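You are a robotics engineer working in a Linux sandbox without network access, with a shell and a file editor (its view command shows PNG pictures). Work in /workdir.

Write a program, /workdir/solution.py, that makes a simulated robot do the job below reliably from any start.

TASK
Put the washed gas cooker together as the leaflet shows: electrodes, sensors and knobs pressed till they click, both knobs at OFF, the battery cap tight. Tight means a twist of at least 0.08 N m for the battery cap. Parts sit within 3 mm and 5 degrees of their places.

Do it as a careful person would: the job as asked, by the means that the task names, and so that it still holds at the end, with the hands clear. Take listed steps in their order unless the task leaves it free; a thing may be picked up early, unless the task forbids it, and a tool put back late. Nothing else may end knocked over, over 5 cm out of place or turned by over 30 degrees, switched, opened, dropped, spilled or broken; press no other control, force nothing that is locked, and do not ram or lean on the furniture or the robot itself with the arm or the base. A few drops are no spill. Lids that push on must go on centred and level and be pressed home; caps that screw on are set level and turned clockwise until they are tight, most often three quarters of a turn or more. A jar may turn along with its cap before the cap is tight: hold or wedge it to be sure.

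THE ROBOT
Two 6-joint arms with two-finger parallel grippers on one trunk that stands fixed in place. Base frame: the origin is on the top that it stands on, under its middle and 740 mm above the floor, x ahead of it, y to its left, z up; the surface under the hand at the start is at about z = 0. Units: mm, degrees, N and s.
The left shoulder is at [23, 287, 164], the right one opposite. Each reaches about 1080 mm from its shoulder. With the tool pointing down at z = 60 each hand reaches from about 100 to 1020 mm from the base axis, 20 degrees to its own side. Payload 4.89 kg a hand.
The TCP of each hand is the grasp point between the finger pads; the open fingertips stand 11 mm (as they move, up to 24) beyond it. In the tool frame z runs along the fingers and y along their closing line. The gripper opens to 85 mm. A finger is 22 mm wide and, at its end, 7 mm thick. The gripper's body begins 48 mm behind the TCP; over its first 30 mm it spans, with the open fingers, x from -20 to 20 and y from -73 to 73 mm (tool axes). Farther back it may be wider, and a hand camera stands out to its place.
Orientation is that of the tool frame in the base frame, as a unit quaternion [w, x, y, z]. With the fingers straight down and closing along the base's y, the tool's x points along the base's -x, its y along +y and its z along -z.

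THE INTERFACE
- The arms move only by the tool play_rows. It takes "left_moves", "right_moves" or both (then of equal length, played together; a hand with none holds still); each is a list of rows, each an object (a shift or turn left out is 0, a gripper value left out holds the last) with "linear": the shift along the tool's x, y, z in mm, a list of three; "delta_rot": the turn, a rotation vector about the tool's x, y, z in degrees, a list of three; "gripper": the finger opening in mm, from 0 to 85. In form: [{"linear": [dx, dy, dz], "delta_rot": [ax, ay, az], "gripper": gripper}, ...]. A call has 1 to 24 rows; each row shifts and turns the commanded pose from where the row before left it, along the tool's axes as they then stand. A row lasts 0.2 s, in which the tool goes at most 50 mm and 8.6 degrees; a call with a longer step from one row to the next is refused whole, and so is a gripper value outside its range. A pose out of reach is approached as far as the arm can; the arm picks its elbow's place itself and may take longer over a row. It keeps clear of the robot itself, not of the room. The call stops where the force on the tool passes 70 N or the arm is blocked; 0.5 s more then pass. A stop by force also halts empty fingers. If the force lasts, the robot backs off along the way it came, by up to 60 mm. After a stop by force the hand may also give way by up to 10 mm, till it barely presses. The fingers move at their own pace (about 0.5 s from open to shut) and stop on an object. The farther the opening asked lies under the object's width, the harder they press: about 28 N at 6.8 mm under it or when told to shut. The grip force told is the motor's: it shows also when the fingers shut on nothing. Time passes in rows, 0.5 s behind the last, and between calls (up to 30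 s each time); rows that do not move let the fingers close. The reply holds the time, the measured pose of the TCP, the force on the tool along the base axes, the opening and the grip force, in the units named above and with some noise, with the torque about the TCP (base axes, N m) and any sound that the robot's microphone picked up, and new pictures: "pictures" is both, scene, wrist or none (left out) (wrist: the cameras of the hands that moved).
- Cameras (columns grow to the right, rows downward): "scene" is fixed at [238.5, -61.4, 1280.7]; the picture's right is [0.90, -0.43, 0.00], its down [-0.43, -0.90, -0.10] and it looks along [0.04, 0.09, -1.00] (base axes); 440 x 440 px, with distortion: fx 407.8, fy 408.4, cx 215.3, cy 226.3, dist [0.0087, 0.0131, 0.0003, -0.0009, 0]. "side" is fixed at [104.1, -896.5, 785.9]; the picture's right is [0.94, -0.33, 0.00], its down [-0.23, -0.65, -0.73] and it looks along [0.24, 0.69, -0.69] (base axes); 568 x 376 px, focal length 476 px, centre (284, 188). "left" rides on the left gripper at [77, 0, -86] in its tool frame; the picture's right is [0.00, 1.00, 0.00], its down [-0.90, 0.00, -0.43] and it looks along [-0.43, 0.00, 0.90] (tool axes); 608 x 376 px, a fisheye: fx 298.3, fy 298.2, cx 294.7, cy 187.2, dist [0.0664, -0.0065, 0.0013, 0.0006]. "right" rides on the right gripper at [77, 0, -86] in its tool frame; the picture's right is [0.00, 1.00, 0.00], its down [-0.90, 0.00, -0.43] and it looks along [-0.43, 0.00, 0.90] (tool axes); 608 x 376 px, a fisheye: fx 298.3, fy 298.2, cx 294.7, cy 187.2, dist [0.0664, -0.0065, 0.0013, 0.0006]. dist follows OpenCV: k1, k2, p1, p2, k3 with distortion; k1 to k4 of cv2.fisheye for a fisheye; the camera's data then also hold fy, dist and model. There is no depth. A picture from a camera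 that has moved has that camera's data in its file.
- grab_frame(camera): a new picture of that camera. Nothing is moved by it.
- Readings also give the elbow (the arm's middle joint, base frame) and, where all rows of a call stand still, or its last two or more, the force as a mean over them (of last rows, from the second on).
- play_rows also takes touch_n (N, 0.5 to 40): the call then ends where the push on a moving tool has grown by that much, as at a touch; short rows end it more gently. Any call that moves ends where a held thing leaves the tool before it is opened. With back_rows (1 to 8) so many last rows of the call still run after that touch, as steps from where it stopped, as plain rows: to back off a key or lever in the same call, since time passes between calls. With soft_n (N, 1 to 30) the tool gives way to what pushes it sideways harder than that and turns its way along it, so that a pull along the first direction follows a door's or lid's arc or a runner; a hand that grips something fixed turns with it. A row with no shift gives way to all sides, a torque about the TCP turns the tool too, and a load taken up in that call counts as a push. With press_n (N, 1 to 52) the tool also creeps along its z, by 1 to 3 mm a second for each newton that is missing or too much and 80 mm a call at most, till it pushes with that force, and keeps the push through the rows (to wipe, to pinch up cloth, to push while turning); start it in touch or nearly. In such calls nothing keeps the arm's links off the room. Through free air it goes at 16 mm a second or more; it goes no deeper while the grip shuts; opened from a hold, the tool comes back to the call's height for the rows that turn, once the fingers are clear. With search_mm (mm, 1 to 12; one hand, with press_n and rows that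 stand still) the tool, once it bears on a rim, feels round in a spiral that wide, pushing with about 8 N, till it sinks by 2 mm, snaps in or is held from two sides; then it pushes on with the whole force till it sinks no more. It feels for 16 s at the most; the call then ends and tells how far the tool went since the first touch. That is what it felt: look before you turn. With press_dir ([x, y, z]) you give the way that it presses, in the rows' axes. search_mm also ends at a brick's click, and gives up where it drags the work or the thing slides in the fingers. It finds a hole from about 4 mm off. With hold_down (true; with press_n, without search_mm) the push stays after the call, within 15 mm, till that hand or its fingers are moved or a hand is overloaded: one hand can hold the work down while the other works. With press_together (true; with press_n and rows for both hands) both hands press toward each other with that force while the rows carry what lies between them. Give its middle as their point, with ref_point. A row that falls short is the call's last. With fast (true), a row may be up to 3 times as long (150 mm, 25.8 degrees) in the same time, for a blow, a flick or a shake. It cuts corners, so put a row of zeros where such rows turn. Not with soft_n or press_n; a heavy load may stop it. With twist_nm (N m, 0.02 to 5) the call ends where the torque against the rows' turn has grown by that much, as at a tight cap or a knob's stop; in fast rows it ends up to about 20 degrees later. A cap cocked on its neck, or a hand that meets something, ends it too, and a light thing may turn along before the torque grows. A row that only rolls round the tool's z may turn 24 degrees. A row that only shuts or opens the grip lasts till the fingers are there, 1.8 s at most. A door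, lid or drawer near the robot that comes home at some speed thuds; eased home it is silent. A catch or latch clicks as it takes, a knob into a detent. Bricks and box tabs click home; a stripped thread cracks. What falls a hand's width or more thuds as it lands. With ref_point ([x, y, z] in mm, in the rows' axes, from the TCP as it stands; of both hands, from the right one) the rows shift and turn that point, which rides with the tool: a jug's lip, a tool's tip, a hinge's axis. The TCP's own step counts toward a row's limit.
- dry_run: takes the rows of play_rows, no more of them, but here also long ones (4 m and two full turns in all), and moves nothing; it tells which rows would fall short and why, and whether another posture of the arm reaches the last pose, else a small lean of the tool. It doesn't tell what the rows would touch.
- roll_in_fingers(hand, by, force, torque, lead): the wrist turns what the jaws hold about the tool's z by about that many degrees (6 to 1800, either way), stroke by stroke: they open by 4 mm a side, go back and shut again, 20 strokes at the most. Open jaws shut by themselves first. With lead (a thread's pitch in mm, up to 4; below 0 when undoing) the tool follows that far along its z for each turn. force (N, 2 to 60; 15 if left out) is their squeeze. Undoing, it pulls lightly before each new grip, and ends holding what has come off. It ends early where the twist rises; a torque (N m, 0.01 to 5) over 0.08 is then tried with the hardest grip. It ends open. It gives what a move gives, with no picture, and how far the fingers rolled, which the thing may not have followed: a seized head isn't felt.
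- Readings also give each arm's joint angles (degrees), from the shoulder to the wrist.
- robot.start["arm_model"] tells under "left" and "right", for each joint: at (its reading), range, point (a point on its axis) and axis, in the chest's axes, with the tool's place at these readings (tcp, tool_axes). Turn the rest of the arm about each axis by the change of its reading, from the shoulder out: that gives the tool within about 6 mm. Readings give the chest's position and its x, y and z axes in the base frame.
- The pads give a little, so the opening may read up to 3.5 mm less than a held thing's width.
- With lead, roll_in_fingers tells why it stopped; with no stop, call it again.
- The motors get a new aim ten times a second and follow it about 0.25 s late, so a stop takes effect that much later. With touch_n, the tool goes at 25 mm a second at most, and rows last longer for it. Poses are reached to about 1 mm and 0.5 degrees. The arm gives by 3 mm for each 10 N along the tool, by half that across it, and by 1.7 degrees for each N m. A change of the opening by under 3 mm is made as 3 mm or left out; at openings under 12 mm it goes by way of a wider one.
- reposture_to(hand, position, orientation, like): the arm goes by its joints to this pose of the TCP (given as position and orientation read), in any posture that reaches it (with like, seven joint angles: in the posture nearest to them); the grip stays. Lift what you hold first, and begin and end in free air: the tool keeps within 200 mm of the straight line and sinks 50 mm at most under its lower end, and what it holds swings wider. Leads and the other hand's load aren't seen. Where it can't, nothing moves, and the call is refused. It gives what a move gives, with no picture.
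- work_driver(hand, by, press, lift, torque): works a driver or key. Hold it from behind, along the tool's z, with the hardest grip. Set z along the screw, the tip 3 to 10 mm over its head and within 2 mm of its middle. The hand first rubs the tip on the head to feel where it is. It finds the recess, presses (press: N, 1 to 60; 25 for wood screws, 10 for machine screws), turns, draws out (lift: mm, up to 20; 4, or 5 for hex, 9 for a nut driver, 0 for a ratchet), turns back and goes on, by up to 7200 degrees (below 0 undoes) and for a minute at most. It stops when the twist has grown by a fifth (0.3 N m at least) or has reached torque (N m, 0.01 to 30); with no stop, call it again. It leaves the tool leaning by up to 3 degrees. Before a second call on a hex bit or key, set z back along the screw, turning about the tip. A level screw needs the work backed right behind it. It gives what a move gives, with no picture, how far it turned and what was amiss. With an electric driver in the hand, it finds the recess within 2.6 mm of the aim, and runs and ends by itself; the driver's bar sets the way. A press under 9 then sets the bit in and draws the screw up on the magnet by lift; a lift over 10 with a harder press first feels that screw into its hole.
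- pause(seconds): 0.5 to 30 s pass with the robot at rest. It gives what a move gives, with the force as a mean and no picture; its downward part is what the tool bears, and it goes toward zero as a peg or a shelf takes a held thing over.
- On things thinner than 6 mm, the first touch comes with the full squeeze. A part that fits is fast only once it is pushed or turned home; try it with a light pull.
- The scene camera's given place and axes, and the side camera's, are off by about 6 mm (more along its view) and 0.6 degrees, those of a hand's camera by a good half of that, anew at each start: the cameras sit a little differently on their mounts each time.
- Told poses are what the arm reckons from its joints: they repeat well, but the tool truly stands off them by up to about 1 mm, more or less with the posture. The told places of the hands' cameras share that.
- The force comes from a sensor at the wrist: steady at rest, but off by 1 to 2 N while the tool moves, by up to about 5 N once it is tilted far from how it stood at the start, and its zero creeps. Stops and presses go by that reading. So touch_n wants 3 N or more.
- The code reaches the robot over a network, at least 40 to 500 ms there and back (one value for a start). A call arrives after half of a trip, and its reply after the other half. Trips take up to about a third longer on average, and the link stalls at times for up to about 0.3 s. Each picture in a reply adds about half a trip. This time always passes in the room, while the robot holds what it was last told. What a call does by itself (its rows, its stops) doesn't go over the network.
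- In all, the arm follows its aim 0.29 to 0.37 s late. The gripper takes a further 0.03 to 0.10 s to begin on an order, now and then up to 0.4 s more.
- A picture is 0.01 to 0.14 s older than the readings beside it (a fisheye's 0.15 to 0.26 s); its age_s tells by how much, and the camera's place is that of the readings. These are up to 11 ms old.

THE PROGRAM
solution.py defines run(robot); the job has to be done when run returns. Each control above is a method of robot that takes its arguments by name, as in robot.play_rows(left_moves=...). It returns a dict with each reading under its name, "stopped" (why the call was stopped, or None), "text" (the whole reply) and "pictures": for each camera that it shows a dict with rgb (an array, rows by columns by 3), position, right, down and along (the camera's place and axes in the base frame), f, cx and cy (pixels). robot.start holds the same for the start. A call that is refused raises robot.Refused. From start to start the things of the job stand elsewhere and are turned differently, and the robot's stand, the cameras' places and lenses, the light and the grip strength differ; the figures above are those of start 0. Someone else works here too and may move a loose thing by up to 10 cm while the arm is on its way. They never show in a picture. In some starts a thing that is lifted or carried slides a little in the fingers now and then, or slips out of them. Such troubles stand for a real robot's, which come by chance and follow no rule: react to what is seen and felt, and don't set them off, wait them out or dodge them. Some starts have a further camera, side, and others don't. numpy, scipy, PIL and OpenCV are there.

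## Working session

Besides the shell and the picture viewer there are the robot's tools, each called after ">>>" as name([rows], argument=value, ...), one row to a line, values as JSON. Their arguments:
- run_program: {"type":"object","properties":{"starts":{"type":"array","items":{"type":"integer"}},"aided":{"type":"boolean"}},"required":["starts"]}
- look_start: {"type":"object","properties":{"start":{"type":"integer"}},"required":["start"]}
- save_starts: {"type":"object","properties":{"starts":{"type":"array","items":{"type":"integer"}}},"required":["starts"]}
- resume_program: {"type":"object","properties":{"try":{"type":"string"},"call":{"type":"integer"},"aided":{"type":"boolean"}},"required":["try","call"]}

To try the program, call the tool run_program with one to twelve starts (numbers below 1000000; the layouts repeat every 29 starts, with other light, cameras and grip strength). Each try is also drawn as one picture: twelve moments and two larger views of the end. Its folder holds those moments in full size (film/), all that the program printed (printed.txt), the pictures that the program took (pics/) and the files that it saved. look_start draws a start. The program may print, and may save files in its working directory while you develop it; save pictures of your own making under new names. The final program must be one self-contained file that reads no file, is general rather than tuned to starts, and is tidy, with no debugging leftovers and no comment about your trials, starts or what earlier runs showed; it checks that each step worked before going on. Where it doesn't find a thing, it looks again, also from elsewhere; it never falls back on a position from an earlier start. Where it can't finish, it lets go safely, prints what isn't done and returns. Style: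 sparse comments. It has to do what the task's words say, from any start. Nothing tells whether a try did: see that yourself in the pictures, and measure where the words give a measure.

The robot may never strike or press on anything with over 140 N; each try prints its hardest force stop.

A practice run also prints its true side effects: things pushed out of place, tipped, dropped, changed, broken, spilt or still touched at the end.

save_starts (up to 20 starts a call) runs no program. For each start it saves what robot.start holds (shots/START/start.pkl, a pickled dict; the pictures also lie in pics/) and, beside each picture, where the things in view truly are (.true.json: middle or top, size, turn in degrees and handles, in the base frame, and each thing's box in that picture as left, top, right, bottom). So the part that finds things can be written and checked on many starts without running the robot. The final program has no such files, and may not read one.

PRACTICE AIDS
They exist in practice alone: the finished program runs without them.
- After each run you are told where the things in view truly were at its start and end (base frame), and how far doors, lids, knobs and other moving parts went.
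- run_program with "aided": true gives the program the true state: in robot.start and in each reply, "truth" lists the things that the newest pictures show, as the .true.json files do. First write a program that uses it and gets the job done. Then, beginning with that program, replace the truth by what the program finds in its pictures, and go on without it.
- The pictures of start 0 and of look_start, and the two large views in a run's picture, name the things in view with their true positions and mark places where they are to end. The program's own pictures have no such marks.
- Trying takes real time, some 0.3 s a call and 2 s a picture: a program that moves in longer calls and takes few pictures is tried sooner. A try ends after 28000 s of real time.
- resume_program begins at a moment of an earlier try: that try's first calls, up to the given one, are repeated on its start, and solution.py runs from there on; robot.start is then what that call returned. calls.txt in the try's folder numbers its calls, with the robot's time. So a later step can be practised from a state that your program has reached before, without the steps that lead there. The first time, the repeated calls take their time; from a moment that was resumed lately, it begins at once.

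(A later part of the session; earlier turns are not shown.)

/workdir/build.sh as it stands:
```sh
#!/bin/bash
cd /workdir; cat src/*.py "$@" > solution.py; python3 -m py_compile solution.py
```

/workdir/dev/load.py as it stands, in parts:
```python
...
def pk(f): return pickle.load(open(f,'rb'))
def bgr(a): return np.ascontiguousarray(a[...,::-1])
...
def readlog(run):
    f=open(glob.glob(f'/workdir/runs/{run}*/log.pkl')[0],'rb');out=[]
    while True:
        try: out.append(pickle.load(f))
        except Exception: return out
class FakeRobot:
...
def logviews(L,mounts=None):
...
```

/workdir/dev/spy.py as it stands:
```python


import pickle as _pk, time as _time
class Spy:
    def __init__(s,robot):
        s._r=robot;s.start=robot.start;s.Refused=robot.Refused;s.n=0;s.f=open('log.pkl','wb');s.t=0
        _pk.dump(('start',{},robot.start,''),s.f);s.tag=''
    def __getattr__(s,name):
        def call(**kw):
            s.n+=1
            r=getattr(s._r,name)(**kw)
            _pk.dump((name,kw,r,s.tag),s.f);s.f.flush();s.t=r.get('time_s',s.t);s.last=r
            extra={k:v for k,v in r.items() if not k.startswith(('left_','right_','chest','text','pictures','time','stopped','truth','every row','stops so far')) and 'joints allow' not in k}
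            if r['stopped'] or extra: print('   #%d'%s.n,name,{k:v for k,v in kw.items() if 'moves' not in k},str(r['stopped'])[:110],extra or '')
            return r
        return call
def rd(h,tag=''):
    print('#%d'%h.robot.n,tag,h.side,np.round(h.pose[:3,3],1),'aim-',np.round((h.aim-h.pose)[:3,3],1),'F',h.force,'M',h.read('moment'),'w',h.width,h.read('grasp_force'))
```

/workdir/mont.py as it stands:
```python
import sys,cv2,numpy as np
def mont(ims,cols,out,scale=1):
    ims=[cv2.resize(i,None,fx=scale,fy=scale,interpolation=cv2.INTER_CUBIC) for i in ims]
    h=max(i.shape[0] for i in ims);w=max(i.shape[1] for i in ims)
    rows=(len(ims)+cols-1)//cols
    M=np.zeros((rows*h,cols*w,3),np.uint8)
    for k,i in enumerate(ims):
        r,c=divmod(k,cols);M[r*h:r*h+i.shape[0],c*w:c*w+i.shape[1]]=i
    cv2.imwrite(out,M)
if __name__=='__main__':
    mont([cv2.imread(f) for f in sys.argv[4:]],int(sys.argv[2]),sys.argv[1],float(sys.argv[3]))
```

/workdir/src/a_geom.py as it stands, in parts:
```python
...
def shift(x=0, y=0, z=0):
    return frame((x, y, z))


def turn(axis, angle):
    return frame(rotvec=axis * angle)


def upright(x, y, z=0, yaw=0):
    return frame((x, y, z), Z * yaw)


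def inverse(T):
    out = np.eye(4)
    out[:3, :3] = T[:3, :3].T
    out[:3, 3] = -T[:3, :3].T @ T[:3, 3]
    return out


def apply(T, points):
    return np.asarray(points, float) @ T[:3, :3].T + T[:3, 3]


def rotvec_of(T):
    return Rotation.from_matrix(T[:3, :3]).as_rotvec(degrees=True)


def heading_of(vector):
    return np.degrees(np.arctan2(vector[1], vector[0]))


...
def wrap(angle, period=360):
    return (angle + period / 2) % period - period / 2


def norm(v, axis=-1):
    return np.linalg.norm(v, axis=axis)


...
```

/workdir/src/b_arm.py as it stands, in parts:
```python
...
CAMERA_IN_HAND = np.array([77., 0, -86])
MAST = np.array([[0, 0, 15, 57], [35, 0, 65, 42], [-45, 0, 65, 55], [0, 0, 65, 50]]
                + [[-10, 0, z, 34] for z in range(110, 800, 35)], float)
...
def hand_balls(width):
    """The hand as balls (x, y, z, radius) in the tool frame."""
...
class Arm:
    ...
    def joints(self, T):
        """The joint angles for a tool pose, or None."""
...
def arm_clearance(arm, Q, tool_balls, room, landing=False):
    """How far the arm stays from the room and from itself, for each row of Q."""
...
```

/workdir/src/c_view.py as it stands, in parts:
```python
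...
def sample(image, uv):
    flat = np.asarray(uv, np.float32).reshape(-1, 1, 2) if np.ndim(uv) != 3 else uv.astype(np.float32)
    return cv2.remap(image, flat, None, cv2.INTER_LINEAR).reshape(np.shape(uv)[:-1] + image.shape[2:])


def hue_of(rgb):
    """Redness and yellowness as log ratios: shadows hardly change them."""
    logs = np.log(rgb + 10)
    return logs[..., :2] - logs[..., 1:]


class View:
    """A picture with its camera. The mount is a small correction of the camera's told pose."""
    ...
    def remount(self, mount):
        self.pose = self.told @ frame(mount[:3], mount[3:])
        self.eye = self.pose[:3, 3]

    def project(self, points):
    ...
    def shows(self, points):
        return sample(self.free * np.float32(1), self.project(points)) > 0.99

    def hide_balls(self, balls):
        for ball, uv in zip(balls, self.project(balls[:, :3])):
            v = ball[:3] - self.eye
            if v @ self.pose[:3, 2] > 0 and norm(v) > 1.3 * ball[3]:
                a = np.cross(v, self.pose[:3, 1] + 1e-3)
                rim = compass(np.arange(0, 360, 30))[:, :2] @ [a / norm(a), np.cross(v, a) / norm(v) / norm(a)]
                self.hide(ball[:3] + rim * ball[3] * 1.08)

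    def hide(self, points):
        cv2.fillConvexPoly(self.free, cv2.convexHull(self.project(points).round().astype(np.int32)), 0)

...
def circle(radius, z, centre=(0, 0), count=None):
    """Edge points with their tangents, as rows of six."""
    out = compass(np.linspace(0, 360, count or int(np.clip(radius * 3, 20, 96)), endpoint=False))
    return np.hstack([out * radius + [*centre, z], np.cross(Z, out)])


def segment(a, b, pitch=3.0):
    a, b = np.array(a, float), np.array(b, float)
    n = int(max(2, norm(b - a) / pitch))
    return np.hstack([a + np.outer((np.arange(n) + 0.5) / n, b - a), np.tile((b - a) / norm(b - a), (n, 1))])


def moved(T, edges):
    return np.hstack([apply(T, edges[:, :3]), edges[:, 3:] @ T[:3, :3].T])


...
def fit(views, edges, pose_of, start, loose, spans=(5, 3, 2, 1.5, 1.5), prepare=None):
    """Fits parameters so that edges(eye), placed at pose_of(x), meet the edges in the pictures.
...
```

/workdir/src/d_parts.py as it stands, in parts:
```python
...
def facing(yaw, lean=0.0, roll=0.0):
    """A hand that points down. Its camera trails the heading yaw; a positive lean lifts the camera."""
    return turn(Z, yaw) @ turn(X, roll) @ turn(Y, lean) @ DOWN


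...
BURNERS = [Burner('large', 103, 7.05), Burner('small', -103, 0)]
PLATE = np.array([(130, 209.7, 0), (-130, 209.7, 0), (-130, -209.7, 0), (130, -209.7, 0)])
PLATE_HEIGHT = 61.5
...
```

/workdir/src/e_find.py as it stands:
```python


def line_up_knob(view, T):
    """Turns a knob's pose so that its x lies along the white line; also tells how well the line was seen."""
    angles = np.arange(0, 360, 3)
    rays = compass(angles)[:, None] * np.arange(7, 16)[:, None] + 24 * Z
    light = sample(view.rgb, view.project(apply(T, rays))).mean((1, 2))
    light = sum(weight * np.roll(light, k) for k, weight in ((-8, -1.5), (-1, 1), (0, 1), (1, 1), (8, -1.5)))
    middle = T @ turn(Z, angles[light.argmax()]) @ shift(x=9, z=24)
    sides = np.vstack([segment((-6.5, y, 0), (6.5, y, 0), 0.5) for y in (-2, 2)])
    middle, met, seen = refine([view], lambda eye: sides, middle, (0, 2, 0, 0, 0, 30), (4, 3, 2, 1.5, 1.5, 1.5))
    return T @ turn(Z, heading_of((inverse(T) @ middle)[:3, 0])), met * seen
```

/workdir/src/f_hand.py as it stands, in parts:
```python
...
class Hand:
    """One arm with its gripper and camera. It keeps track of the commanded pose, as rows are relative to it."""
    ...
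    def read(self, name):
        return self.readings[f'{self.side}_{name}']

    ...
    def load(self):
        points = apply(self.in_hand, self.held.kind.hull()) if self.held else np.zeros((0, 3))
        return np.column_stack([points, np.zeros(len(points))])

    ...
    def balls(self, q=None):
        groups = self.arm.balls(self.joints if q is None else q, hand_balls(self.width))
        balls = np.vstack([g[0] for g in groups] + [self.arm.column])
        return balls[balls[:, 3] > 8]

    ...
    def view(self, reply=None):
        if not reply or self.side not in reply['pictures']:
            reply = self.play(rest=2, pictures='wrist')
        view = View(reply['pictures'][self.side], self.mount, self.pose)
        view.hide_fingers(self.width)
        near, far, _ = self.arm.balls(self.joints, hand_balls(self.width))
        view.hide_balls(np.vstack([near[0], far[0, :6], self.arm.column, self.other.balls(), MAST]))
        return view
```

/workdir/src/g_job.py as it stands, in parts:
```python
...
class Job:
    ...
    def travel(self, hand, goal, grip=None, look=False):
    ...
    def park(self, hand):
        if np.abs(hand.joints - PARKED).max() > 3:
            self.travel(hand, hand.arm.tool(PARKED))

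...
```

View /tmp/a.png

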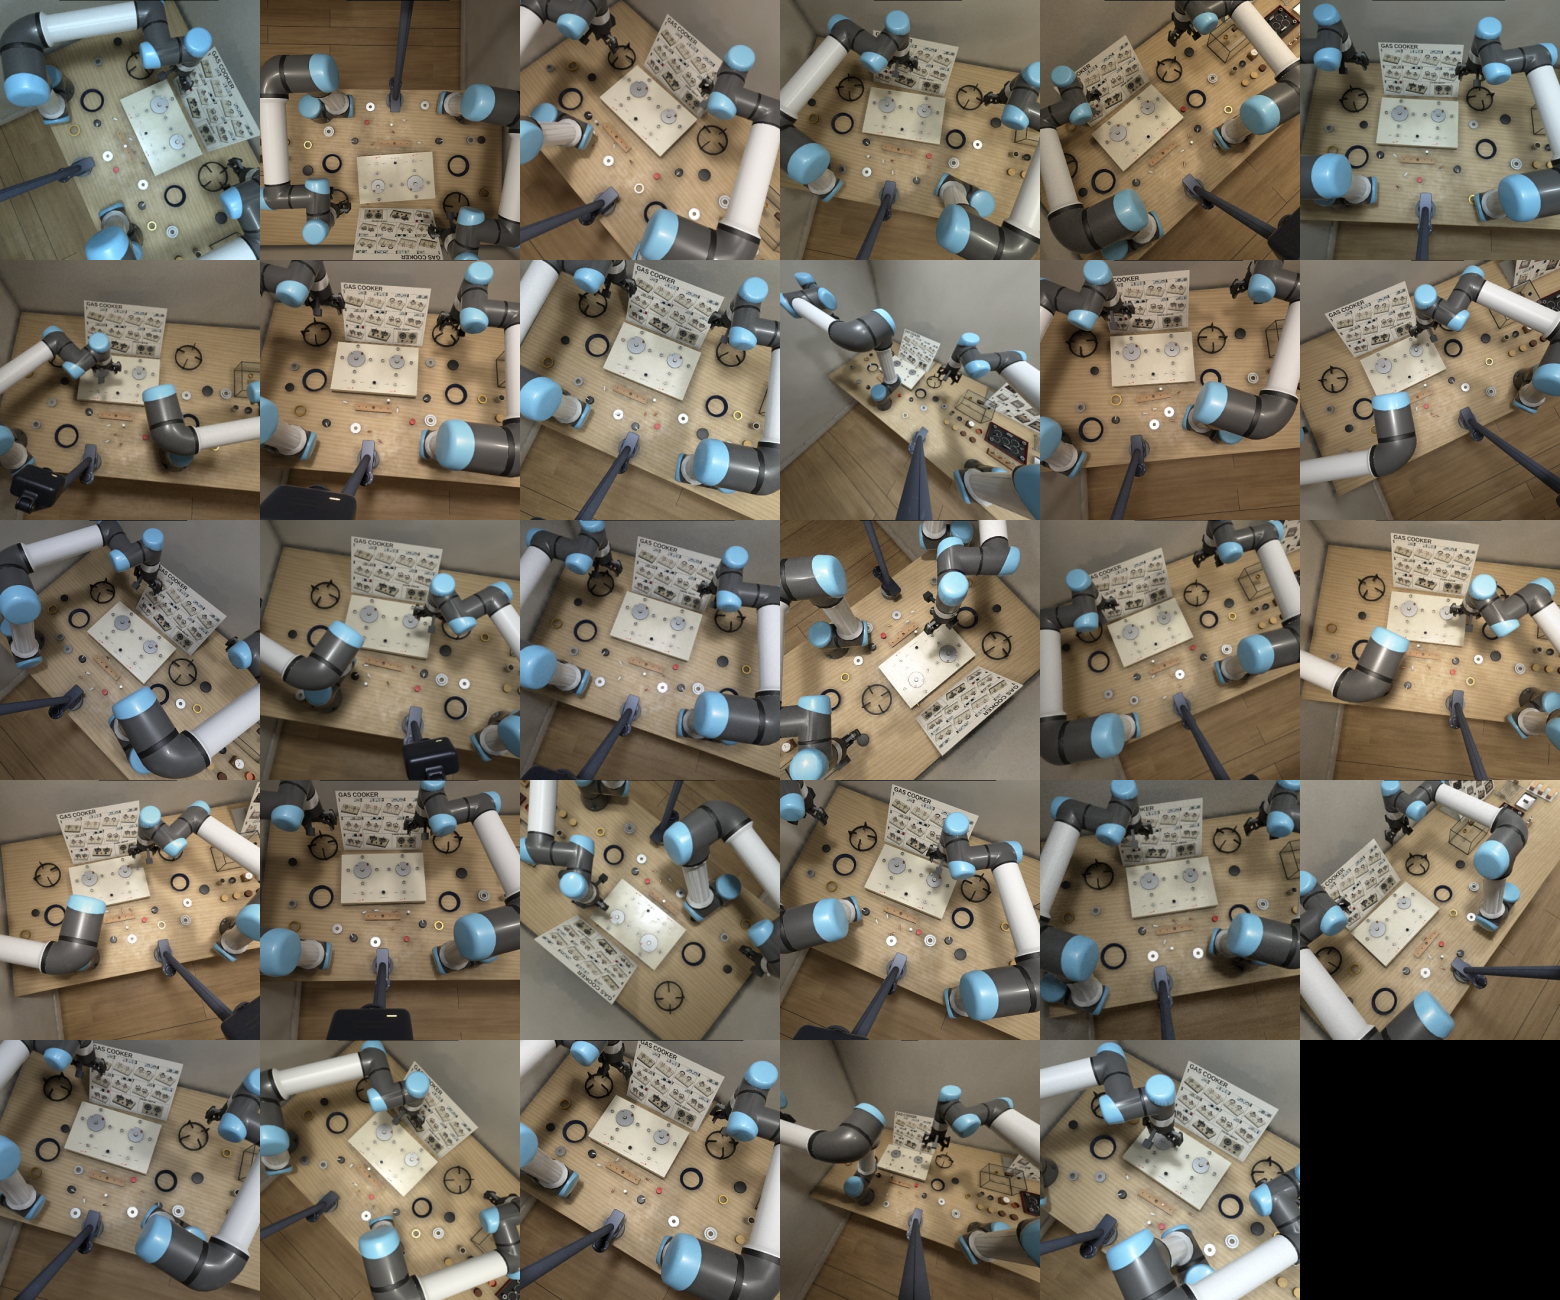

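>>> resume_program(try="012_start0", call=320)

```text
start 0: the program ran to its end; ended at 833 s after 8 calls; force stops 0; side effects: none; picture: runs/013_start0/film.png
truly, at the start (base frame, mm): gas cooker body middle [455.0, 11.0, 43.0], turned -91.0 degrees; large spill ring middle [190.0, 294.0, 8.0], turned 101.0 degrees; large burner head middle [272.0, -484.0, 10.0], turned 13.0 degrees; large flame ring middle [40.0, 190.0, 6.0], turned -7.0 degrees; large burner cap middle [525.0, -531.0, 7.0], turned -2.0 degrees; pan support middle [500.0, 354.0, 30.0], turned -168.0 degrees; knob bezel middle [140.0, -5.0, 4.0], turned -41.0 degrees; small spill ring middle [362.0, -334.0, 8.0], turned -120.0 degrees; small burner head middle [307.0, 471.0, 10.0], turned 83.0 degrees; small flame ring middle [193.0, -415.0, 6.0], turned -15.0 degrees; small burner cap middle [450.0, 529.0, 7.0], turned -156.0 degrees; pan support middle [580.0, -330.0, 30.0], turned 13.0 degrees; knob bezel middle [242.0, -214.0, 4.0], turned 176.0 degrees; ignition battery middle [244.0, 0.0, 29.0], turned -90.0 degrees; white spark electrode middle [257.0, 154.0, 5.0], turned 135.0 degrees; copper flame sensor middle [289.0, -122.0, 5.0], turned -90.0 degrees
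truly, at the end (base frame, mm): gas cooker body middle [455.0, 11.0, 43.0], turned -91.0 degrees; large spill ring middle [489.0, 113.0, 70.0], turned 40.0 degrees; large burner head middle [488.0, 113.0, 78.0], turned 56.0 degrees; large flame ring middle [488.0, 113.0, 89.0], turned 52.0 degrees; large burner cap middle [489.0, 113.0, 96.0], turned 27.0 degrees; pan support middle [488.0, 112.0, 92.0], turned 179.0 degrees; knob bezel middle [365.0, 116.0, 66.0], turned -42.0 degrees; small spill ring middle [485.0, -93.0, 70.0], turned -136.0 degrees; small burner head middle [485.0, -93.0, 78.0], turned 126.0 degrees; small flame ring middle [485.0, -93.0, 89.0], turned 165.0 degrees; small burner cap middle [485.0, -92.0, 96.0], turned 142.0 degrees; pan support middle [485.0, -93.0, 92.0], turned -1.0 degrees; knob bezel middle [361.0, -91.0, 66.0], turned -170.0 degrees; ignition battery middle [363.0, 13.0, 57.0], turned -91.0 degrees; white spark electrode middle [515.0, 140.0, 86.0], turned 64.0 degrees; gas knob middle [365.0, 115.0, 83.0], turned -86.0 degrees
   #3 roll_in_fingers {'hand': 'right', 'by': 360, 'force': 15, 'torque': 0.12, 'lead': 1.5} the twist at the wrist rose to the torque asked for {'fingers rolled': 1.0, 'strokes': 2}
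0.12 the twist at the wrist rose to the torque asked for 1.0 2 None [363.6  12.7  94.8] [0.08, -0.03, 0.02] 752.4
   #4 roll_in_fingers {'hand': 'right', 'by': 360, 'force': 15, 'torque': 0.16, 'lead': 1.5} the twist at the wrist rose to the torque asked for {'fingers rolled': 1.0, 'strokes': 2}
0.16 the twist at the wrist rose to the torque asked for 1.0 2 None [363.7  12.6  95. ] [0.06, 0.0, 0.02] 764.4
   #5 roll_in_fingers {'hand': 'right', 'by': 360, 'force': 15, 'torque': 0.2, 'lead': 1.5} the twist at the wrist rose to the torque asked for {'fingers rolled': 1.0, 'strokes': 2}
0.2 the twist at the wrist rose to the torque asked for 1.0 2 None [363.8  12.6  95.3] [0.06, -0.03, 0.01] 776.1
   #6 roll_in_fingers {'hand': 'right', 'by': 360, 'force': 15, 'torque': 0.3, 'lead': 1.5} the twist at the wrist rose to the torque asked for {'fingers rolled': 7.0, 'strokes': 2}
0.3 the twist at the wrist rose to the torque asked for 7.0 2 None [363.9  12.4  95.9] [0.0, -0.08, 0.01] 788.6
   #7 roll_in_fingers {'hand': 'right', 'by': 360, 'force': 15, 'torque': 0.45, 'lead': 1.5} the twist at the wrist rose to the torque asked for {'fingers rolled': 240.0, 'strokes': 6}
0.45 the twist at the wrist rose to the torque asked for 240.0 6 None [363.   12.1  96.6] [-0.05, 0.04, 0.02] 832.1
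```

```bash
cd /workdir && python3 - <<'E'
p='/workdir/src/e_find.py';s=open(p).read()
s='''

# ---------------------------------------------------------------- finding things

class Chart:
    """A patch of the table as a grid: rows along x, columns along y."""

    def __init__(self, low, high, pitch):
        self.pitch = pitch
        self.xy = np.stack(np.meshgrid(*(np.arange(a, b, pitch) for a, b in zip(low, high)), indexing='ij'), -1)

    def points(self, z):
        return np.dstack([self.xy, np.full(self.xy.shape[:2], z)])

    def picture(self, view, z):
        """What a view shows on a level plane, and where it is not hidden."""
        uv = view.project(self.points(z))
        return sample(view.rgb, uv), cv2.erode(sample(view.free, uv), np.ones((5, 5), np.uint8))

    def stamp(self, points, values, size):
        """A correlation kernel that holds the values at the points."""
        half = int(size / self.pitch) + 2
        kernel = np.zeros((2 * half + 1, 2 * half + 1), np.float32)
        np.add.at(kernel, tuple((points[:, :2] / self.pitch + half).round().astype(int).T), values)
        return kernel


def correlate(image, kernel):
    return cv2.filter2D(image.astype(np.float32), -1, kernel, borderType=cv2.BORDER_CONSTANT)


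def slopes(image, blur):
    image = cv2.GaussianBlur(image, (0, 0), blur)
    return np.stack([cv2.Sobel(image, cv2.CV_32F, 0, 1), cv2.Sobel(image, cv2.CV_32F, 1, 0)]) / 8


def find_cooker(views, low, high, pitch):
    """Seeks the pale plate with its two burner discs; gives its pose and how well it matches."""
    chart = Chart(np.array(low) - 230, np.array(high) + 230, pitch)
    outline = np.vstack([segment(a, b, 3) for a, b in zip(PLATE, np.roll(PLATE, -1, 0))])
    rims = np.vstack([circle(b.disc.radius, 0, b.centre[:2]) for b in BURNERS])
    inward, warmer, seen = 0, 0, 0
    for view in views:
        rgb, free = chart.picture(view, PLATE_HEIGHT)
        pale, warm = slopes(np.log(rgb[..., 2] + 10), 1.2), slopes(hue_of(rgb).sum(-1), 1.2)
        inward, warmer = (total + free * g / (norm(g, 0) + soft)
                          for total, g, soft in ((inward, pale, 0.03), (warmer, warm, 0.015)))
        seen = seen + free
    inward, warmer = (total / np.maximum(seen, 1) ** 0.5 for total in (inward, warmer))
    best, edge = (-1, None), int(230 / pitch)
    for yaw in np.arange(-16, 16.1, 2):
        score = 0
        for field, edges, sign in ((inward, outline, 1), (warmer, outline, -1), (warmer, rims, -1)):
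            edges = moved(turn(Z, yaw), edges)
            normals = sign * np.cross(Z, edges[:, 3:]) / len(edges) / 3
            score = score + sum(correlate(field[i], chart.stamp(edges, normals[:, i], 250)) for i in (0, 1))
        score = score[edge:-edge, edge:-edge]
        if score.max() > best[0]:
            spot = chart.xy[edge:-edge, edge:-edge].reshape(-1, 2)[score.argmax()]
            best = score.max(), upright(*spot, PLATE_HEIGHT, yaw)
    return best[::-1]
'''+s
open(p,'w').write(s)
p='/workdir/src/f_hand.py';s=open(p).read()
s=s.replace("""        view = View(reply['pictures'][self.side], self.mount, self.pose)
""","""        view = View(reply['pictures'][self.side], self.mount, self.pose)
""")
open(p,'w').write(s)
E
cat >> dev/load.py <<'E'
def truth_of(s):
    out={}
    for f in sorted(glob.glob(f'/workdir/shots/{s%29}/**/*.true.json',recursive=True)):
        d=json.load(open(f));d=d if isinstance(d,list) else d.get('things',d)
        for t in d: out[(t['name'],tuple(t['centre']))]=t
    return list(out.values())
def true_cooker(s):
    t=[t for t in truth_of(s) if 'cooker' in t['name']][0]
    return upright(*t['centre'][:2],61.4,wrap(t['yaw']+90,180))@shift(x=-7.7)
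def startviews(st):
    rdg=dict(st);fr=FakeRobot(st);H={s:Hand(fr,s,rdg) for s in('left','right')};H['left'].other,H['right'].other=H['right'],H['left']
    vs=[H[s].view(st) for s in H]
    for c in('scene','side'):
        if c in st['pictures']:
            v=View(st['pictures'][c]);v.hide_balls(np.vstack([h.balls() for h in H.values()]+[MAST]));vs.append(v)
    return vs
E
cat > dev/t12.py <<'E'
exec(open('/workdir/dev/load.py').read())
import time
for s in range(29):
    st=pk(f'/workdir/shots/{s}/start.pkl');vs=startviews(st);t=time.time()
    C,sc=find_cooker(vs,(300,-600),(620,700),4);D=inverse(true_cooker(s))@C
    C2,sc2=find_cooker(vs[2:3],(300,-600),(620,700),4);D2=inverse(true_cooker(s))@C2
    print(s,len(vs),round(sc,2),D[:2,3].round(),rotvec_of(D)[2].round(1),'| scene',round(sc2,2),D2[:2,3].round(),rotvec_of(D2)[2].round(1),round(time.time()-t,1))
E
timeout 500 python3 dev/t12.py
```

```text
0 4 1.06 [ 3. -1.] -1.0 | scene 0.67 [11. -5.] -1.0 0.7
1 4 0.88 [1. 4.] 0.0 | scene 0.73 [5. 8.] 0.0 0.7
2 4 1.08 [1. 8.] 0.0 | scene 0.74 [-3. 16.] 0.0 0.7
3 4 0.9 [2. 2.] -2.0 | scene 0.74 [14.  6.] 0.0 0.7
4 4 1.06 [ 1. -2.] 1.0 | scene 0.74 [ 5. -2.] 1.0 0.7
5 4 1.22 [-7.  1.] -1.0 | scene 0.72 [-11.   9.] -1.0 0.7
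6 4 0.84 [ 4. -2.] 0.0 | scene 0.42 [-0. -6.] 0.0 0.7
7 4 0.98 [-7.  5.] 0.0 | scene 0.72 [-3. 13.] 0.0 0.7
8 4 0.93 [-2.  6.] -1.0 | scene 0.73 [-2. 10.] -1.0 0.7
9 4 0.8 [-4. -2.] 0.0 | scene 0.28 [-8.  6.] 2.0 0.7
10 4 1.12 [-2. -1.] 0.0 | scene 0.74 [ 2. -5.] 0.0 0.7
11 4 0.68 [-15.   7.] 1.0 | scene 0.55 [17.  7.] -1.0 0.7
12 4 0.9 [-0. -2.] 0.0 | scene 0.73 [ 4. -6.] 0.0 0.7
13 4 0.96 [-2. -0.] -1.0 | scene 0.52 [-2. -4.] -1.0 0.7
14 4 0.85 [-8. -9.] 1.0 | scene 0.73 [-12. -17.] 1.0 0.7
15 4 0.79 [-0. -2.] 0.0 | scene 0.55 [-0. 22.] 0.0 0.7
16 4 1.08 [2. 1.] -1.0 | scene 0.71 [2. 1.] 1.0 0.7
17 4 0.88 [-8. -2.] 0.0 | scene 0.52 [-8.  2.] 0.0 0.7
18 4 0.9 [-3. -1.] -1.0 | scene 0.56 [1. 3.] 1.0 0.7
19 4 1.04 [-6. -3.] 1.0 | scene 0.74 [-2. -7.] 1.0 0.7
20 4 0.91 [3. 2.] 0.0 | scene 0.67 [ 7. 10.] 2.0 0.7
21 4 1.0 [-4.  2.] 0.0 | scene 0.64 [-12.   6.] 0.0 0.7
22 4 0.99 [2. 3.] 0.0 | scene 0.72 [10. 11.] -2.0 0.7
23 4 0.85 [-3.  4.] 0.0 | scene 0.74 [ 0. 12.] 0.0 0.7
24 4 1.01 [-1. -6.] 1.0 | scene 0.72 [ -0. -18.] 1.0 0.7
25 4 0.98 [5. 3.] -1.0 | scene 0.64 [-7.  7.] 1.0 0.7
26 4 0.88 [-6.  2.] 0.0 | scene 0.74 [-14.   2.] 2.0 0.8
27 4 0.76 [-3.  1.] -1.0 | scene 0.33 [-7. -3.] -1.0 0.8
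28 4 1.03 [-6. -1.] 0.0 | scene 0.55 [-2. -5.] 0.0 0.8
```

```bash
cd /workdir && cat > src/h_survey.py <<'E'


class Survey:
    pass
E
rm src/h_survey.py; cat > dev/sv.py <<'E'


SURVEY_HEIGHT = 225
BOX = np.vstack([segment(a, b, 20)[:, :3] - z * Z for a, b in zip(PLATE, np.roll(PLATE, 1, 0)) for z in (0, PLATE_HEIGHT)])


def reachable(job, hand, poses):
    room, balls = job.room(hand, None, other_parked=True), hand_balls(85)
    Q = [hand.arm.joints(T) for T in poses]
    ok = np.array([q is not None for q in Q])
    if ok.any():
        ok[ok] = arm_clearance(hand.arm, np.array([q for q in Q if q is not None]), balls, room) > 25
    return ok, Q


def calibrate(job, hand):
    views, middle = [], job.cooker[:3, 3]
    toward = (hand.arm.base - middle) * [1, 1, 0] / norm(hand.arm.base - middle)
    for yaw in (90, 0, -90):
        poses = [shift(*(middle + toward * d)[:2], SURVEY_HEIGHT) @ facing(yaw + t) for d in (20, 80, 140, 200) for t in (0, 20, -20)]
        ok, Q = reachable(job, hand, poses)
        if ok.any():
            views.append(job.travel(hand, poses[ok.argmax()], 85, look=True))
    if len(views) < 3:
        print('no calibration', hand.side, len(views))
        return views
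    C, score = find_cooker(views, middle[:2] - 50, middle[:2] + 50, 2)

    def prepare(x):
        for view in views:
            view.remount(x[4:])
    x, met, seen = fit(views, cooker_edges, lambda x: C @ upright(*x[:4]), np.zeros(10), (5, 5, 0.4, 2, 3, 3, 4, 0.4, 0.4, 0.4), (10, 8, 6, 4, 3, 2, 2, 1.5), prepare)
    job.cooker, hand.mount = C @ upright(*x[:4]), x[4:]
    print('calibrated', hand.side, round(score, 2), np.round(job.cooker[:3, 3], 1), round(heading_of(job.cooker[:3, 0]), 2), np.round(x[4:], 2), round(met, 2), round(seen, 2))
    return views


def table_cells(job):
    cells = Chart((10, -600), (740, 601), 25).points(5).reshape(-1, 3) + job.cooker[1, 3] * Y
    local = apply(inverse(job.cooker), cells)
    free = (np.abs(local[:, 1]) > 220) | (local[:, 0] < -140)
    for x, y, r in [(*h.arm.base[:2], 85) for h in job.hands] + [(0, 0, 75)]:
        free &= norm(cells[:, :2] - [x, y]) > r
    return cells[free]


def sharpness(eye, cells):
    return np.interp(norm(cells - eye), (330, 440), (1, 0))


def look_over(job, hand, cells, wanted, views, least):
    poses = [shift(x, y + job.cooker[1, 3], SURVEY_HEIGHT) @ facing(yaw) for x in range(130, 640, 80) for y in range(-520, 521, 80) for yaw in range(0, 360, 45)]
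    ok, Q = reachable(job, hand, poses)
    poses, Q = [T for T, k in zip(poses, ok) if k], np.array([q for q in Q if q is not None])[ok[[q is not None for q in Q]]]
    covers = []
    for T in poses:
        x, y, _ = apply(inverse(T), cells).T
        covers.append(sharpness(apply(T, CAMERA_IN_HAND), cells) * (x < 115) * (x > -np.where(np.abs(y) < 70, 170, 110)))
    covers = np.array(covers)
    while True:
        gains = covers @ wanted / (1 + np.abs(Q - hand.joints).max(1) / 300)
        i = gains.argmax()
        if gains[i] < least:
            return
        covers[i] = 0
        try:
            view = job.travel(hand, poses[i], 85, look=True)
        except Trouble as e:
            print(e)
            continue
        view.hide(apply(job.cooker, BOX))
        wanted *= 1 - 0.9 * sharpness(view.eye, cells) * view.shows(cells)
        print('view', hand.side, np.round(poses[i][:2, 3]), round(gains[i]), round(wanted.sum()), (wanted > 0.5).sum())
        views.append(view)


def run(robot):
    t0 = _time.time()
    robot = Spy(robot)
    job = Job(robot)
    views = [hand.view(robot.start) for hand in job.hands]
    for name in ('scene', 'side'):
        if name in robot.start['pictures']:
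            views.append(View(robot.start['pictures'][name]))
            views[-1].hide_balls(np.vstack([hand.balls() for hand in job.hands] + [MAST]))
    job.cooker, score = find_cooker(views, (300, -600), (620, 700), 4)
    cells = table_cells(job)
    wanted, views, state = np.ones(len(cells)), [], {}
    hands = job.hands if job.cooker[1, 3] > 0 else job.hands[::-1]
    for hand in hands:
        job.park(hand.other)
        for view in calibrate(job, hand):
            view.hide(apply(job.cooker, BOX))
            wanted *= 1 - 0.9 * sharpness(view.eye, cells) * view.shows(cells)
        state[hand.side] = job.cooker, hand.mount
        look_over(job, hand, cells, wanted, views, 25 if hand is hands[0] else 8)
    _pk.dump(state, open('state.pkl', 'wb'))
    print('wall', t0, _time.time(), 'cpu', _time.process_time())
E
./build.sh dev/spy.py dev/sv.py
```

```text
(no output)
```

>>> run_program(starts=[0,9,8,20])

```text
start 0: the program ran to its end; ended at 93 s after 22 calls; force stops 0; side effects: none; picture: runs/014_start0/film.png
truly, at the start (base frame, mm): gas cooker body middle [455.0, 11.0, 43.0], turned -91.0 degrees; large spill ring middle [190.0, 294.0, 8.0], turned 101.0 degrees; large burner head middle [272.0, -484.0, 10.0], turned 13.0 degrees; large flame ring middle [40.0, 190.0, 6.0], turned -7.0 degrees; large burner cap middle [525.0, -531.0, 7.0], turned -2.0 degrees; pan support middle [500.0, 354.0, 30.0], turned -168.0 degrees; knob bezel middle [140.0, -5.0, 4.0], turned -41.0 degrees; small spill ring middle [362.0, -334.0, 8.0], turned -120.0 degrees; small burner head middle [307.0, 471.0, 10.0], turned 83.0 degrees; small flame ring middle [193.0, -415.0, 6.0], turned -15.0 degrees; small burner cap middle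 [450.0, 529.0, 7.0], turned -156.0 degrees; pan support middle [580.0, -330.0, 30.0], turned 13.0 degrees; knob bezel middle [242.0, -214.0, 4.0], turned 176.0 degrees; ignition battery middle [244.0, 0.0, 29.0], turned -90.0 degrees; white spark electrode middle [257.0, 154.0, 5.0], turned 135.0 degrees; copper flame sensor middle [289.0, -122.0, 5.0], turned -90.0 degrees
truly, at the end (base frame, mm): gas cooker body middle [455.0, 11.0, 43.0], turned -91.0 degrees; large spill ring middle [190.0, 294.0, 8.0], turned 101.0 degrees; large burner head middle [272.0, -484.0, 10.0], turned 13.0 degrees; large flame ring middle [40.0, 190.0, 6.0], turned -7.0 degrees; large burner cap middle [525.0, -531.0, 7.0], turned -2.0 degrees; pan support middle [500.0, 354.0, 30.0], turned -168.0 degrees; knob bezel middle [140.0, -5.0, 4.0], turned -41.0 degrees; small spill ring middle [362.0, -334.0, 8.0], turned -120.0 degrees; small burner head middle [307.0, 471.0, 10.0], turned 83.0 degrees; small flame ring middle [193.0, -415.0, 6.0], turned -15.0 degrees; small burner cap middle [450.0, 529.0, 7.0], turned -156.0 degrees; pan support middle [580.0, -330.0, 30.0], turned 13.0 degrees; knob bezel middle [242.0, -214.0, 4.0], turned 176.0 degrees; ignition battery middle [244.0, 0.0, 29.0], turned -90.0 degrees; white spark electrode middle [257.0, 154.0, 5.0], turned 135.0 degrees; copper flame sensor middle [289.0, -122.0, 5.0], turned -90.0 degrees
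calibrated left 0.75 [447.6  11.2  61.5] -0.64 [ 1.3   1.08 -0.37 -0.25  0.23  0.04] 0.7 0.82
view left [450. 371.] 134 886 871
view left [ 210. -189.] 105 753 727
view left [210. 291.] 82 663 617
view left [ 530. -269.] 69 568 510
view left [610. 371.] 52 501 432
view left [370. 451.] 46 449 377
view left [210. 211.] 34 405 339
view left [ 450. -269.] 29 366 302
calibrated right 0.77 [446.5  10.1  61.5] -1.16 [-2.17  2.74  4.05 -0.25  0.36  0.18] 0.64 0.81
view right [ 370. -510.] 78 267 187
view right [ 610. -510.] 41 223 145
view right [ 130. -190.] 31 184 113
view right [ 290. -430.] 22 156 96
view right [210. 130.] 11 144 85
wall 1798282247.4722996 1798282345.3517733 cpu 3.642146147

start 9: the program crashed; ended at 0 s after 0 calls; force stops 0; side effects: none; picture: runs/014_start9/film.png
truly, at the start (base frame, mm): gas cooker body middle [446.0, 500.0, 43.0], turned -90.0 degrees; large spill ring middle [304.0, 818.0, 8.0], turned 177.0 degrees; large burner head middle [236.0, 99.0, 10.0], turned 12.0 degrees; large flame ring middle [355.0, 981.0, 6.0], turned -10.0 degrees; large burner cap middle [382.0, 58.0, 7.0], turned 80.0 degrees; pan support middle [572.0, 825.0, 30.0], turned 97.0 degrees; knob bezel middle [84.0, 798.0, 4.0], turned -176.0 degrees; small spill ring middle [347.0, 202.0, 8.0], turned -94.0 degrees; small burner head middle [168.0, 1009.0, 10.0], turned -151.0 degrees; small flame ring middle [84.0, 192.0, 6.0], turned -59.0 degrees; small burner cap middle [443.0, 992.0, 7.0], turned -57.0 degrees; pan support middle [543.0, 165.0, 30.0], turned -150.0 degrees; knob bezel middle [365.0, -41.0, 4.0], turned -41.0 degrees; ignition battery middle [110.0, 580.0, 25.0], turned 16.0 degrees; white spark electrode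 middle [176.0, 543.0, 5.0], turned 76.0 degrees; copper flame sensor middle [166.0, 478.0, 5.0], turned 90.0 degrees
truly, at the end (base frame, mm): gas cooker body middle [446.0, 500.0, 43.0], turned -90.0 degrees; large spill ring middle [304.0, 818.0, 8.0], turned 177.0 degrees; large burner head middle [236.0, 99.0, 10.0], turned 12.0 degrees; large flame ring middle [355.0, 981.0, 6.0], turned -10.0 degrees; large burner cap middle [382.0, 58.0, 7.0], turned 80.0 degrees; pan support middle [572.0, 825.0, 30.0], turned 97.0 degrees; knob bezel middle [84.0, 798.0, 4.0], turned -176.0 degrees; small spill ring middle [347.0, 202.0, 8.0], turned -94.0 degrees; small burner head middle [168.0, 1009.0, 10.0], turned -151.0 degrees; small flame ring middle [84.0, 192.0, 6.0], turned -59.0 degrees; small burner cap middle [443.0, 992.0, 7.0], turned -57.0 degrees; pan support middle [543.0, 165.0, 30.0], turned -150.0 degrees; knob bezel middle [365.0, -41.0, 4.0], turned -41.0 degrees; ignition battery middle [110.0, 580.0, 25.0], turned 16.0 degrees; white spark electrode middle [176.0, 543.0, 5.0], turned 76.0 degrees; copper flame sensor middle [166.0, 478.0, 5.0], turned 90.0 degrees
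Traceback (most recent call last):
  File "solution.py", line 1222, in run
    job.park(hand.other)
    ~~~~~~~~^^^^^^^^^^^^
  File "solution.py", line 940, in park
    self.travel(hand, hand.arm.tool(PARKED))
    ~~~~~~~~~~~^^^^^^^^^^^^^^^^^^^^^^^^^^^^^
  File "solution.py", line 932, in travel
    raise Trouble(f'the {hand.side} arm finds no way')
<run_path>.Trouble: the right arm finds no way

start 8: the program ran to its end; ended at 106 s after 24 calls; force stops 0; side effects: none; picture: runs/014_start8/film.png
truly, at the start (base frame, mm): gas cooker body middle [444.0, 64.0, 43.0], turned -89.0 degrees; large spill ring middle [410.0, 363.0, 8.0], turned -82.0 degrees; large burner head middle [191.0, -442.0, 10.0], turned -39.0 degrees; large flame ring middle [227.0, 557.0, 6.0], turned -127.0 degrees; large burner cap middle [203.0, -305.0, 7.0], turned -139.0 degrees; pan support middle [610.0, 481.0, 30.0], turned -93.0 degrees; knob bezel middle [126.0, 115.0, 4.0], turned -143.0 degrees; small spill ring middle [358.0, -319.0, 8.0], turned -89.0 degrees; small burner head middle [198.0, 368.0, 10.0], turned -31.0 degrees; small flame ring middle [357.0, -432.0, 6.0], turned -88.0 degrees; small burner cap middle [369.0, 529.0, 7.0], turned -61.0 degrees; pan support middle [648.0, -288.0, 30.0], turned 50.0 degrees; knob bezel middle [235.0, -189.0, 4.0], turned -20.0 degrees; ignition battery middle [259.0, -23.0, 25.0], turned -3.0 degrees; white spark electrode middle [127.0, 120.0, 13.0], turned -73.0 degrees; copper flame sensor middle [202.0, -54.0, 5.0], turned -21.0 degrees
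truly, at the end (base frame, mm): gas cooker body middle [444.0, 64.0, 43.0], turned -89.0 degrees; large spill ring middle [410.0, 363.0, 8.0], turned -82.0 degrees; large burner head middle [191.0, -442.0, 10.0], turned -39.0 degrees; large flame ring middle [227.0, 557.0, 6.0], turned -127.0 degrees; large burner cap middle [203.0, -305.0, 7.0], turned -139.0 degrees; pan support middle [610.0, 481.0, 30.0], turned -93.0 degrees; knob bezel middle [126.0, 115.0, 4.0], turned -143.0 degrees; small spill ring middle [358.0, -319.0, 8.0], turned -89.0 degrees; small burner head middle [198.0, 368.0, 10.0], turned -31.0 degrees; small flame ring middle [357.0, -432.0, 6.0], turned -88.0 degrees; small burner cap middle [369.0, 529.0, 7.0], turned -61.0 degrees; pan support middle [648.0, -288.0, 30.0], turned 50.0 degrees; knob bezel middle [235.0, -189.0, 4.0], turned -20.0 degrees; ignition battery middle [259.0, -23.0, 25.0], turned -3.0 degrees; white spark electrode middle [127.0, 120.0, 13.0], turned -73.0 degrees; copper flame sensor middle [202.0, -54.0, 5.0], turned -21.0 degrees
calibrated left 0.81 [434.2  64.4  61.5] 0.5 [ 1.76  2.12 -1.81  0.21 -0.19 -0.12] 0.71 0.83
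view left [ 290. -216.] 125 888 882
view left [530. 504.] 113 745 716
view left [210. 264.] 94 649 612
view left [ 530. -296.] 77 543 498
view left [290. 584.] 68 457 401
view left [610. 424.] 47 407 345
view left [130. 104.] 45 349 281
view left [ 210. -136.] 36 310 243
view left [ 530. -296.] 32 269 200
calibrated right 0.68 [434.7  64.7  61.5] 0.67 [-2.   -1.71  2.6   0.16  0.07  0.11] 0.71 0.82
view right [ 370. -455.] 52 205 128
view right [ 610. -455.] 25 178 99
view right [ 130. -215.] 19 155 85
view right [ 290. -375.] 12 142 78
view right [530. 265.] 11 127 68
view right [ 610. -215.] 8 118 66
wall 1798282247.5570943 1798282359.5950527 cpu 3.751689649

start 20: the program ran to its end; ended at 94 s after 20 calls; force stops 0; side effects: none; picture: runs/014_start20/film.png
truly, at the start (base frame, mm): gas cooker body middle [455.0, 204.0, 43.0], turned -90.0 degrees; large spill ring middle [385.0, 527.0, 8.0], turned 165.0 degrees; large burner head middle [75.0, -161.0, 10.0], turned 65.0 degrees; large flame ring middle [87.0, 650.0, 6.0], turned -12.0 degrees; large burner cap middle [496.0, -274.0, 7.0], turned -94.0 degrees; pan support middle [635.0, 561.0, 30.0], turned -48.0 degrees; knob bezel middle [175.0, 276.0, 4.0], turned 152.0 degrees; small spill ring middle [242.0, -135.0, 8.0], turned 118.0 degrees; small burner head middle [214.0, 600.0, 10.0], turned 19.0 degrees; small flame ring middle [189.0, -273.0, 6.0], turned 160.0 degrees; small burner cap middle [334.0, 715.0, 7.0], turned -166.0 degrees; pan support middle [501.0, -120.0, 30.0], turned -99.0 degrees; knob bezel middle [163.0, -6.0, 4.0], turned -90.0 degrees; ignition battery middle [271.0, 233.0, 29.0], turned -89.0 degrees; white spark electrode middle [177.0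, 291.0, 13.0], turned -179.0 degrees; copper flame sensor middle [192.0, 152.0, 5.0], turned -138.0 degrees
truly, at the end (base frame, mm): gas cooker body middle [455.0, 204.0, 43.0], turned -90.0 degrees; large spill ring middle [385.0, 527.0, 8.0], turned 165.0 degrees; large burner head middle [75.0, -161.0, 10.0], turned 65.0 degrees; large flame ring middle [87.0, 650.0, 6.0], turned -12.0 degrees; large burner cap middle [496.0, -274.0, 7.0], turned -94.0 degrees; pan support middle [635.0, 561.0, 30.0], turned -48.0 degrees; knob bezel middle [175.0, 276.0, 4.0], turned 152.0 degrees; small spill ring middle [242.0, -135.0, 8.0], turned 118.0 degrees; small burner head middle [214.0, 600.0, 10.0], turned 19.0 degrees; small flame ring middle [189.0, -273.0, 6.0], turned 160.0 degrees; small burner cap middle [334.0, 715.0, 7.0], turned -166.0 degrees; pan support middle [501.0, -120.0, 30.0], turned -99.0 degrees; knob bezel middle [163.0, -6.0, 4.0], turned -90.0 degrees; ignition battery middle [271.0, 233.0, 29.0], turned -89.0 degrees; white spark electrode middle [177.0, 291.0, 13.0], turned -179.0 degrees; copper flame sensor middle [192.0, 152.0, 5.0], turned -138.0 degrees
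calibrated left 0.83 [446.3 202.6  61.5] 0.29 [ 0.2  -2.18 -1.98 -0.12  0.08  0.11] 0.7 0.84
view left [ 370. -157.] 139 892 887
view left [450. 643.] 120 735 721
view left [130. 643.] 94 629 584
view left [ 610. -237.] 72 523 447
view left [130.  83.] 78 418 323
view left [450. 483.] 54 354 254
view left [ 290. -237.] 49 301 201
view left [610. 643.] 40 240 130
no calibration right 0
view right [ 210. -237.] 32 203 97
view right [ 610. -157.] 23 177 80
view right [ 210. -237.] 12 161 66
view right [ 530. -317.] 12 149 62
wall 1798282245.216197 1798282336.8150084 cpu 2.952731037
```

```bash
cd /workdir; grep wall runs/01[4-7]*/printed.txt
```

```text
runs/014_start0/printed.txt:wall 1798282247.4722996 1798282345.3517733 cpu 3.642146147
runs/014_start20/printed.txt:wall 1798282245.216197 1798282336.8150084 cpu 2.952731037
runs/014_start8/printed.txt:wall 1798282247.5570943 1798282359.5950527 cpu 3.751689649
```

```bash
cd /workdir && cat >> dev/load.py <<'E'
def survey_data(run):
    d=glob.glob(f'/workdir/runs/{run}')[0];L=readlog(run);st=pk(d+'/state.pkl')
    V=logviews(L,{s:st[s][1] for s in st});C=[st[s][0] for s in st][-1]
    return [v for v in V if v.n>0],C
E
cat > dev/t13.py <<'E'
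exec(open('/workdir/dev/load.py').read());exec(open('/workdir/dev/sv.py').read())
ims=[]
for run in sys.argv[1:]:
    V,C=survey_data(run)
    ch=Chart((-40,C[1,3]-680),(800,C[1,3]+680),1.0);best=np.zeros(ch.xy.shape[:2]);im=np.zeros(best.shape+(3,))
    for v in V:
        v.hide(apply(C,BOX));rgb,free=ch.picture(v,5);q=free*1000/norm(ch.points(5)-v.eye);q[q<1000/440]=0
        m=q>best;im[m]=rgb[m];best[m]=q[m]
    ims.append(bgr(im.astype(np.uint8))[::-1,::-1])
cv2.imwrite('/tmp/a.png',np.vstack(ims))
E
timeout 300 python3 dev/t13.py 014_start8 014_start20
```

```text
Traceback (most recent call last):
  File "/workdir/dev/t13.py", line 7, in <module>
    v.hide(apply(C,BOX));rgb,free=ch.picture(v,5);q=free*1000/norm(ch.points(5)-v.eye);q[q<1000/440]=0
                                                    ~~~~^~~~~
OverflowError: Python integer 1000 out of bounds for uint8
```

View /tmp/a.png

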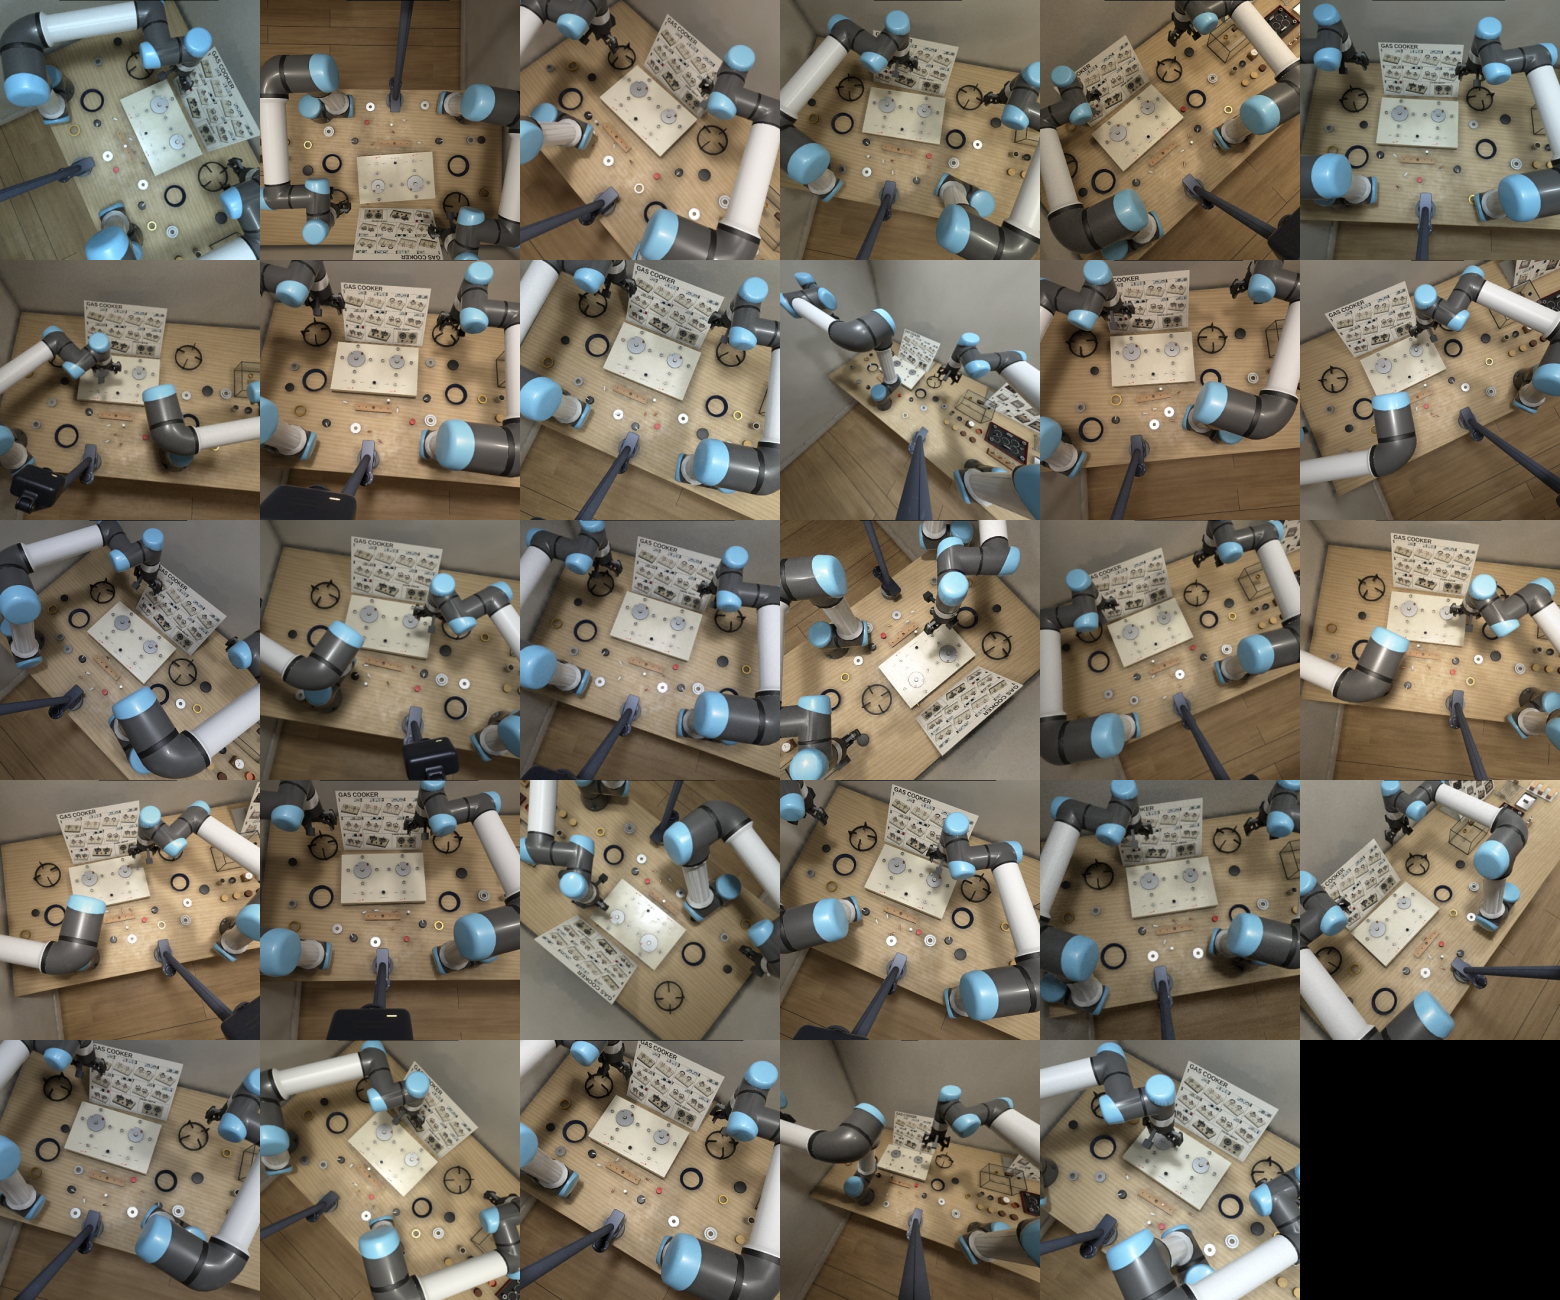

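```bash
cd /workdir && sed -i 's/q=free\*1000/q=free*1000./' dev/t13.py && rm /tmp/a.png; timeout 300 python3 dev/t13.py 014_start8 014_start20 && ls /tmp/a.png
```

```text
/tmp/a.png
```

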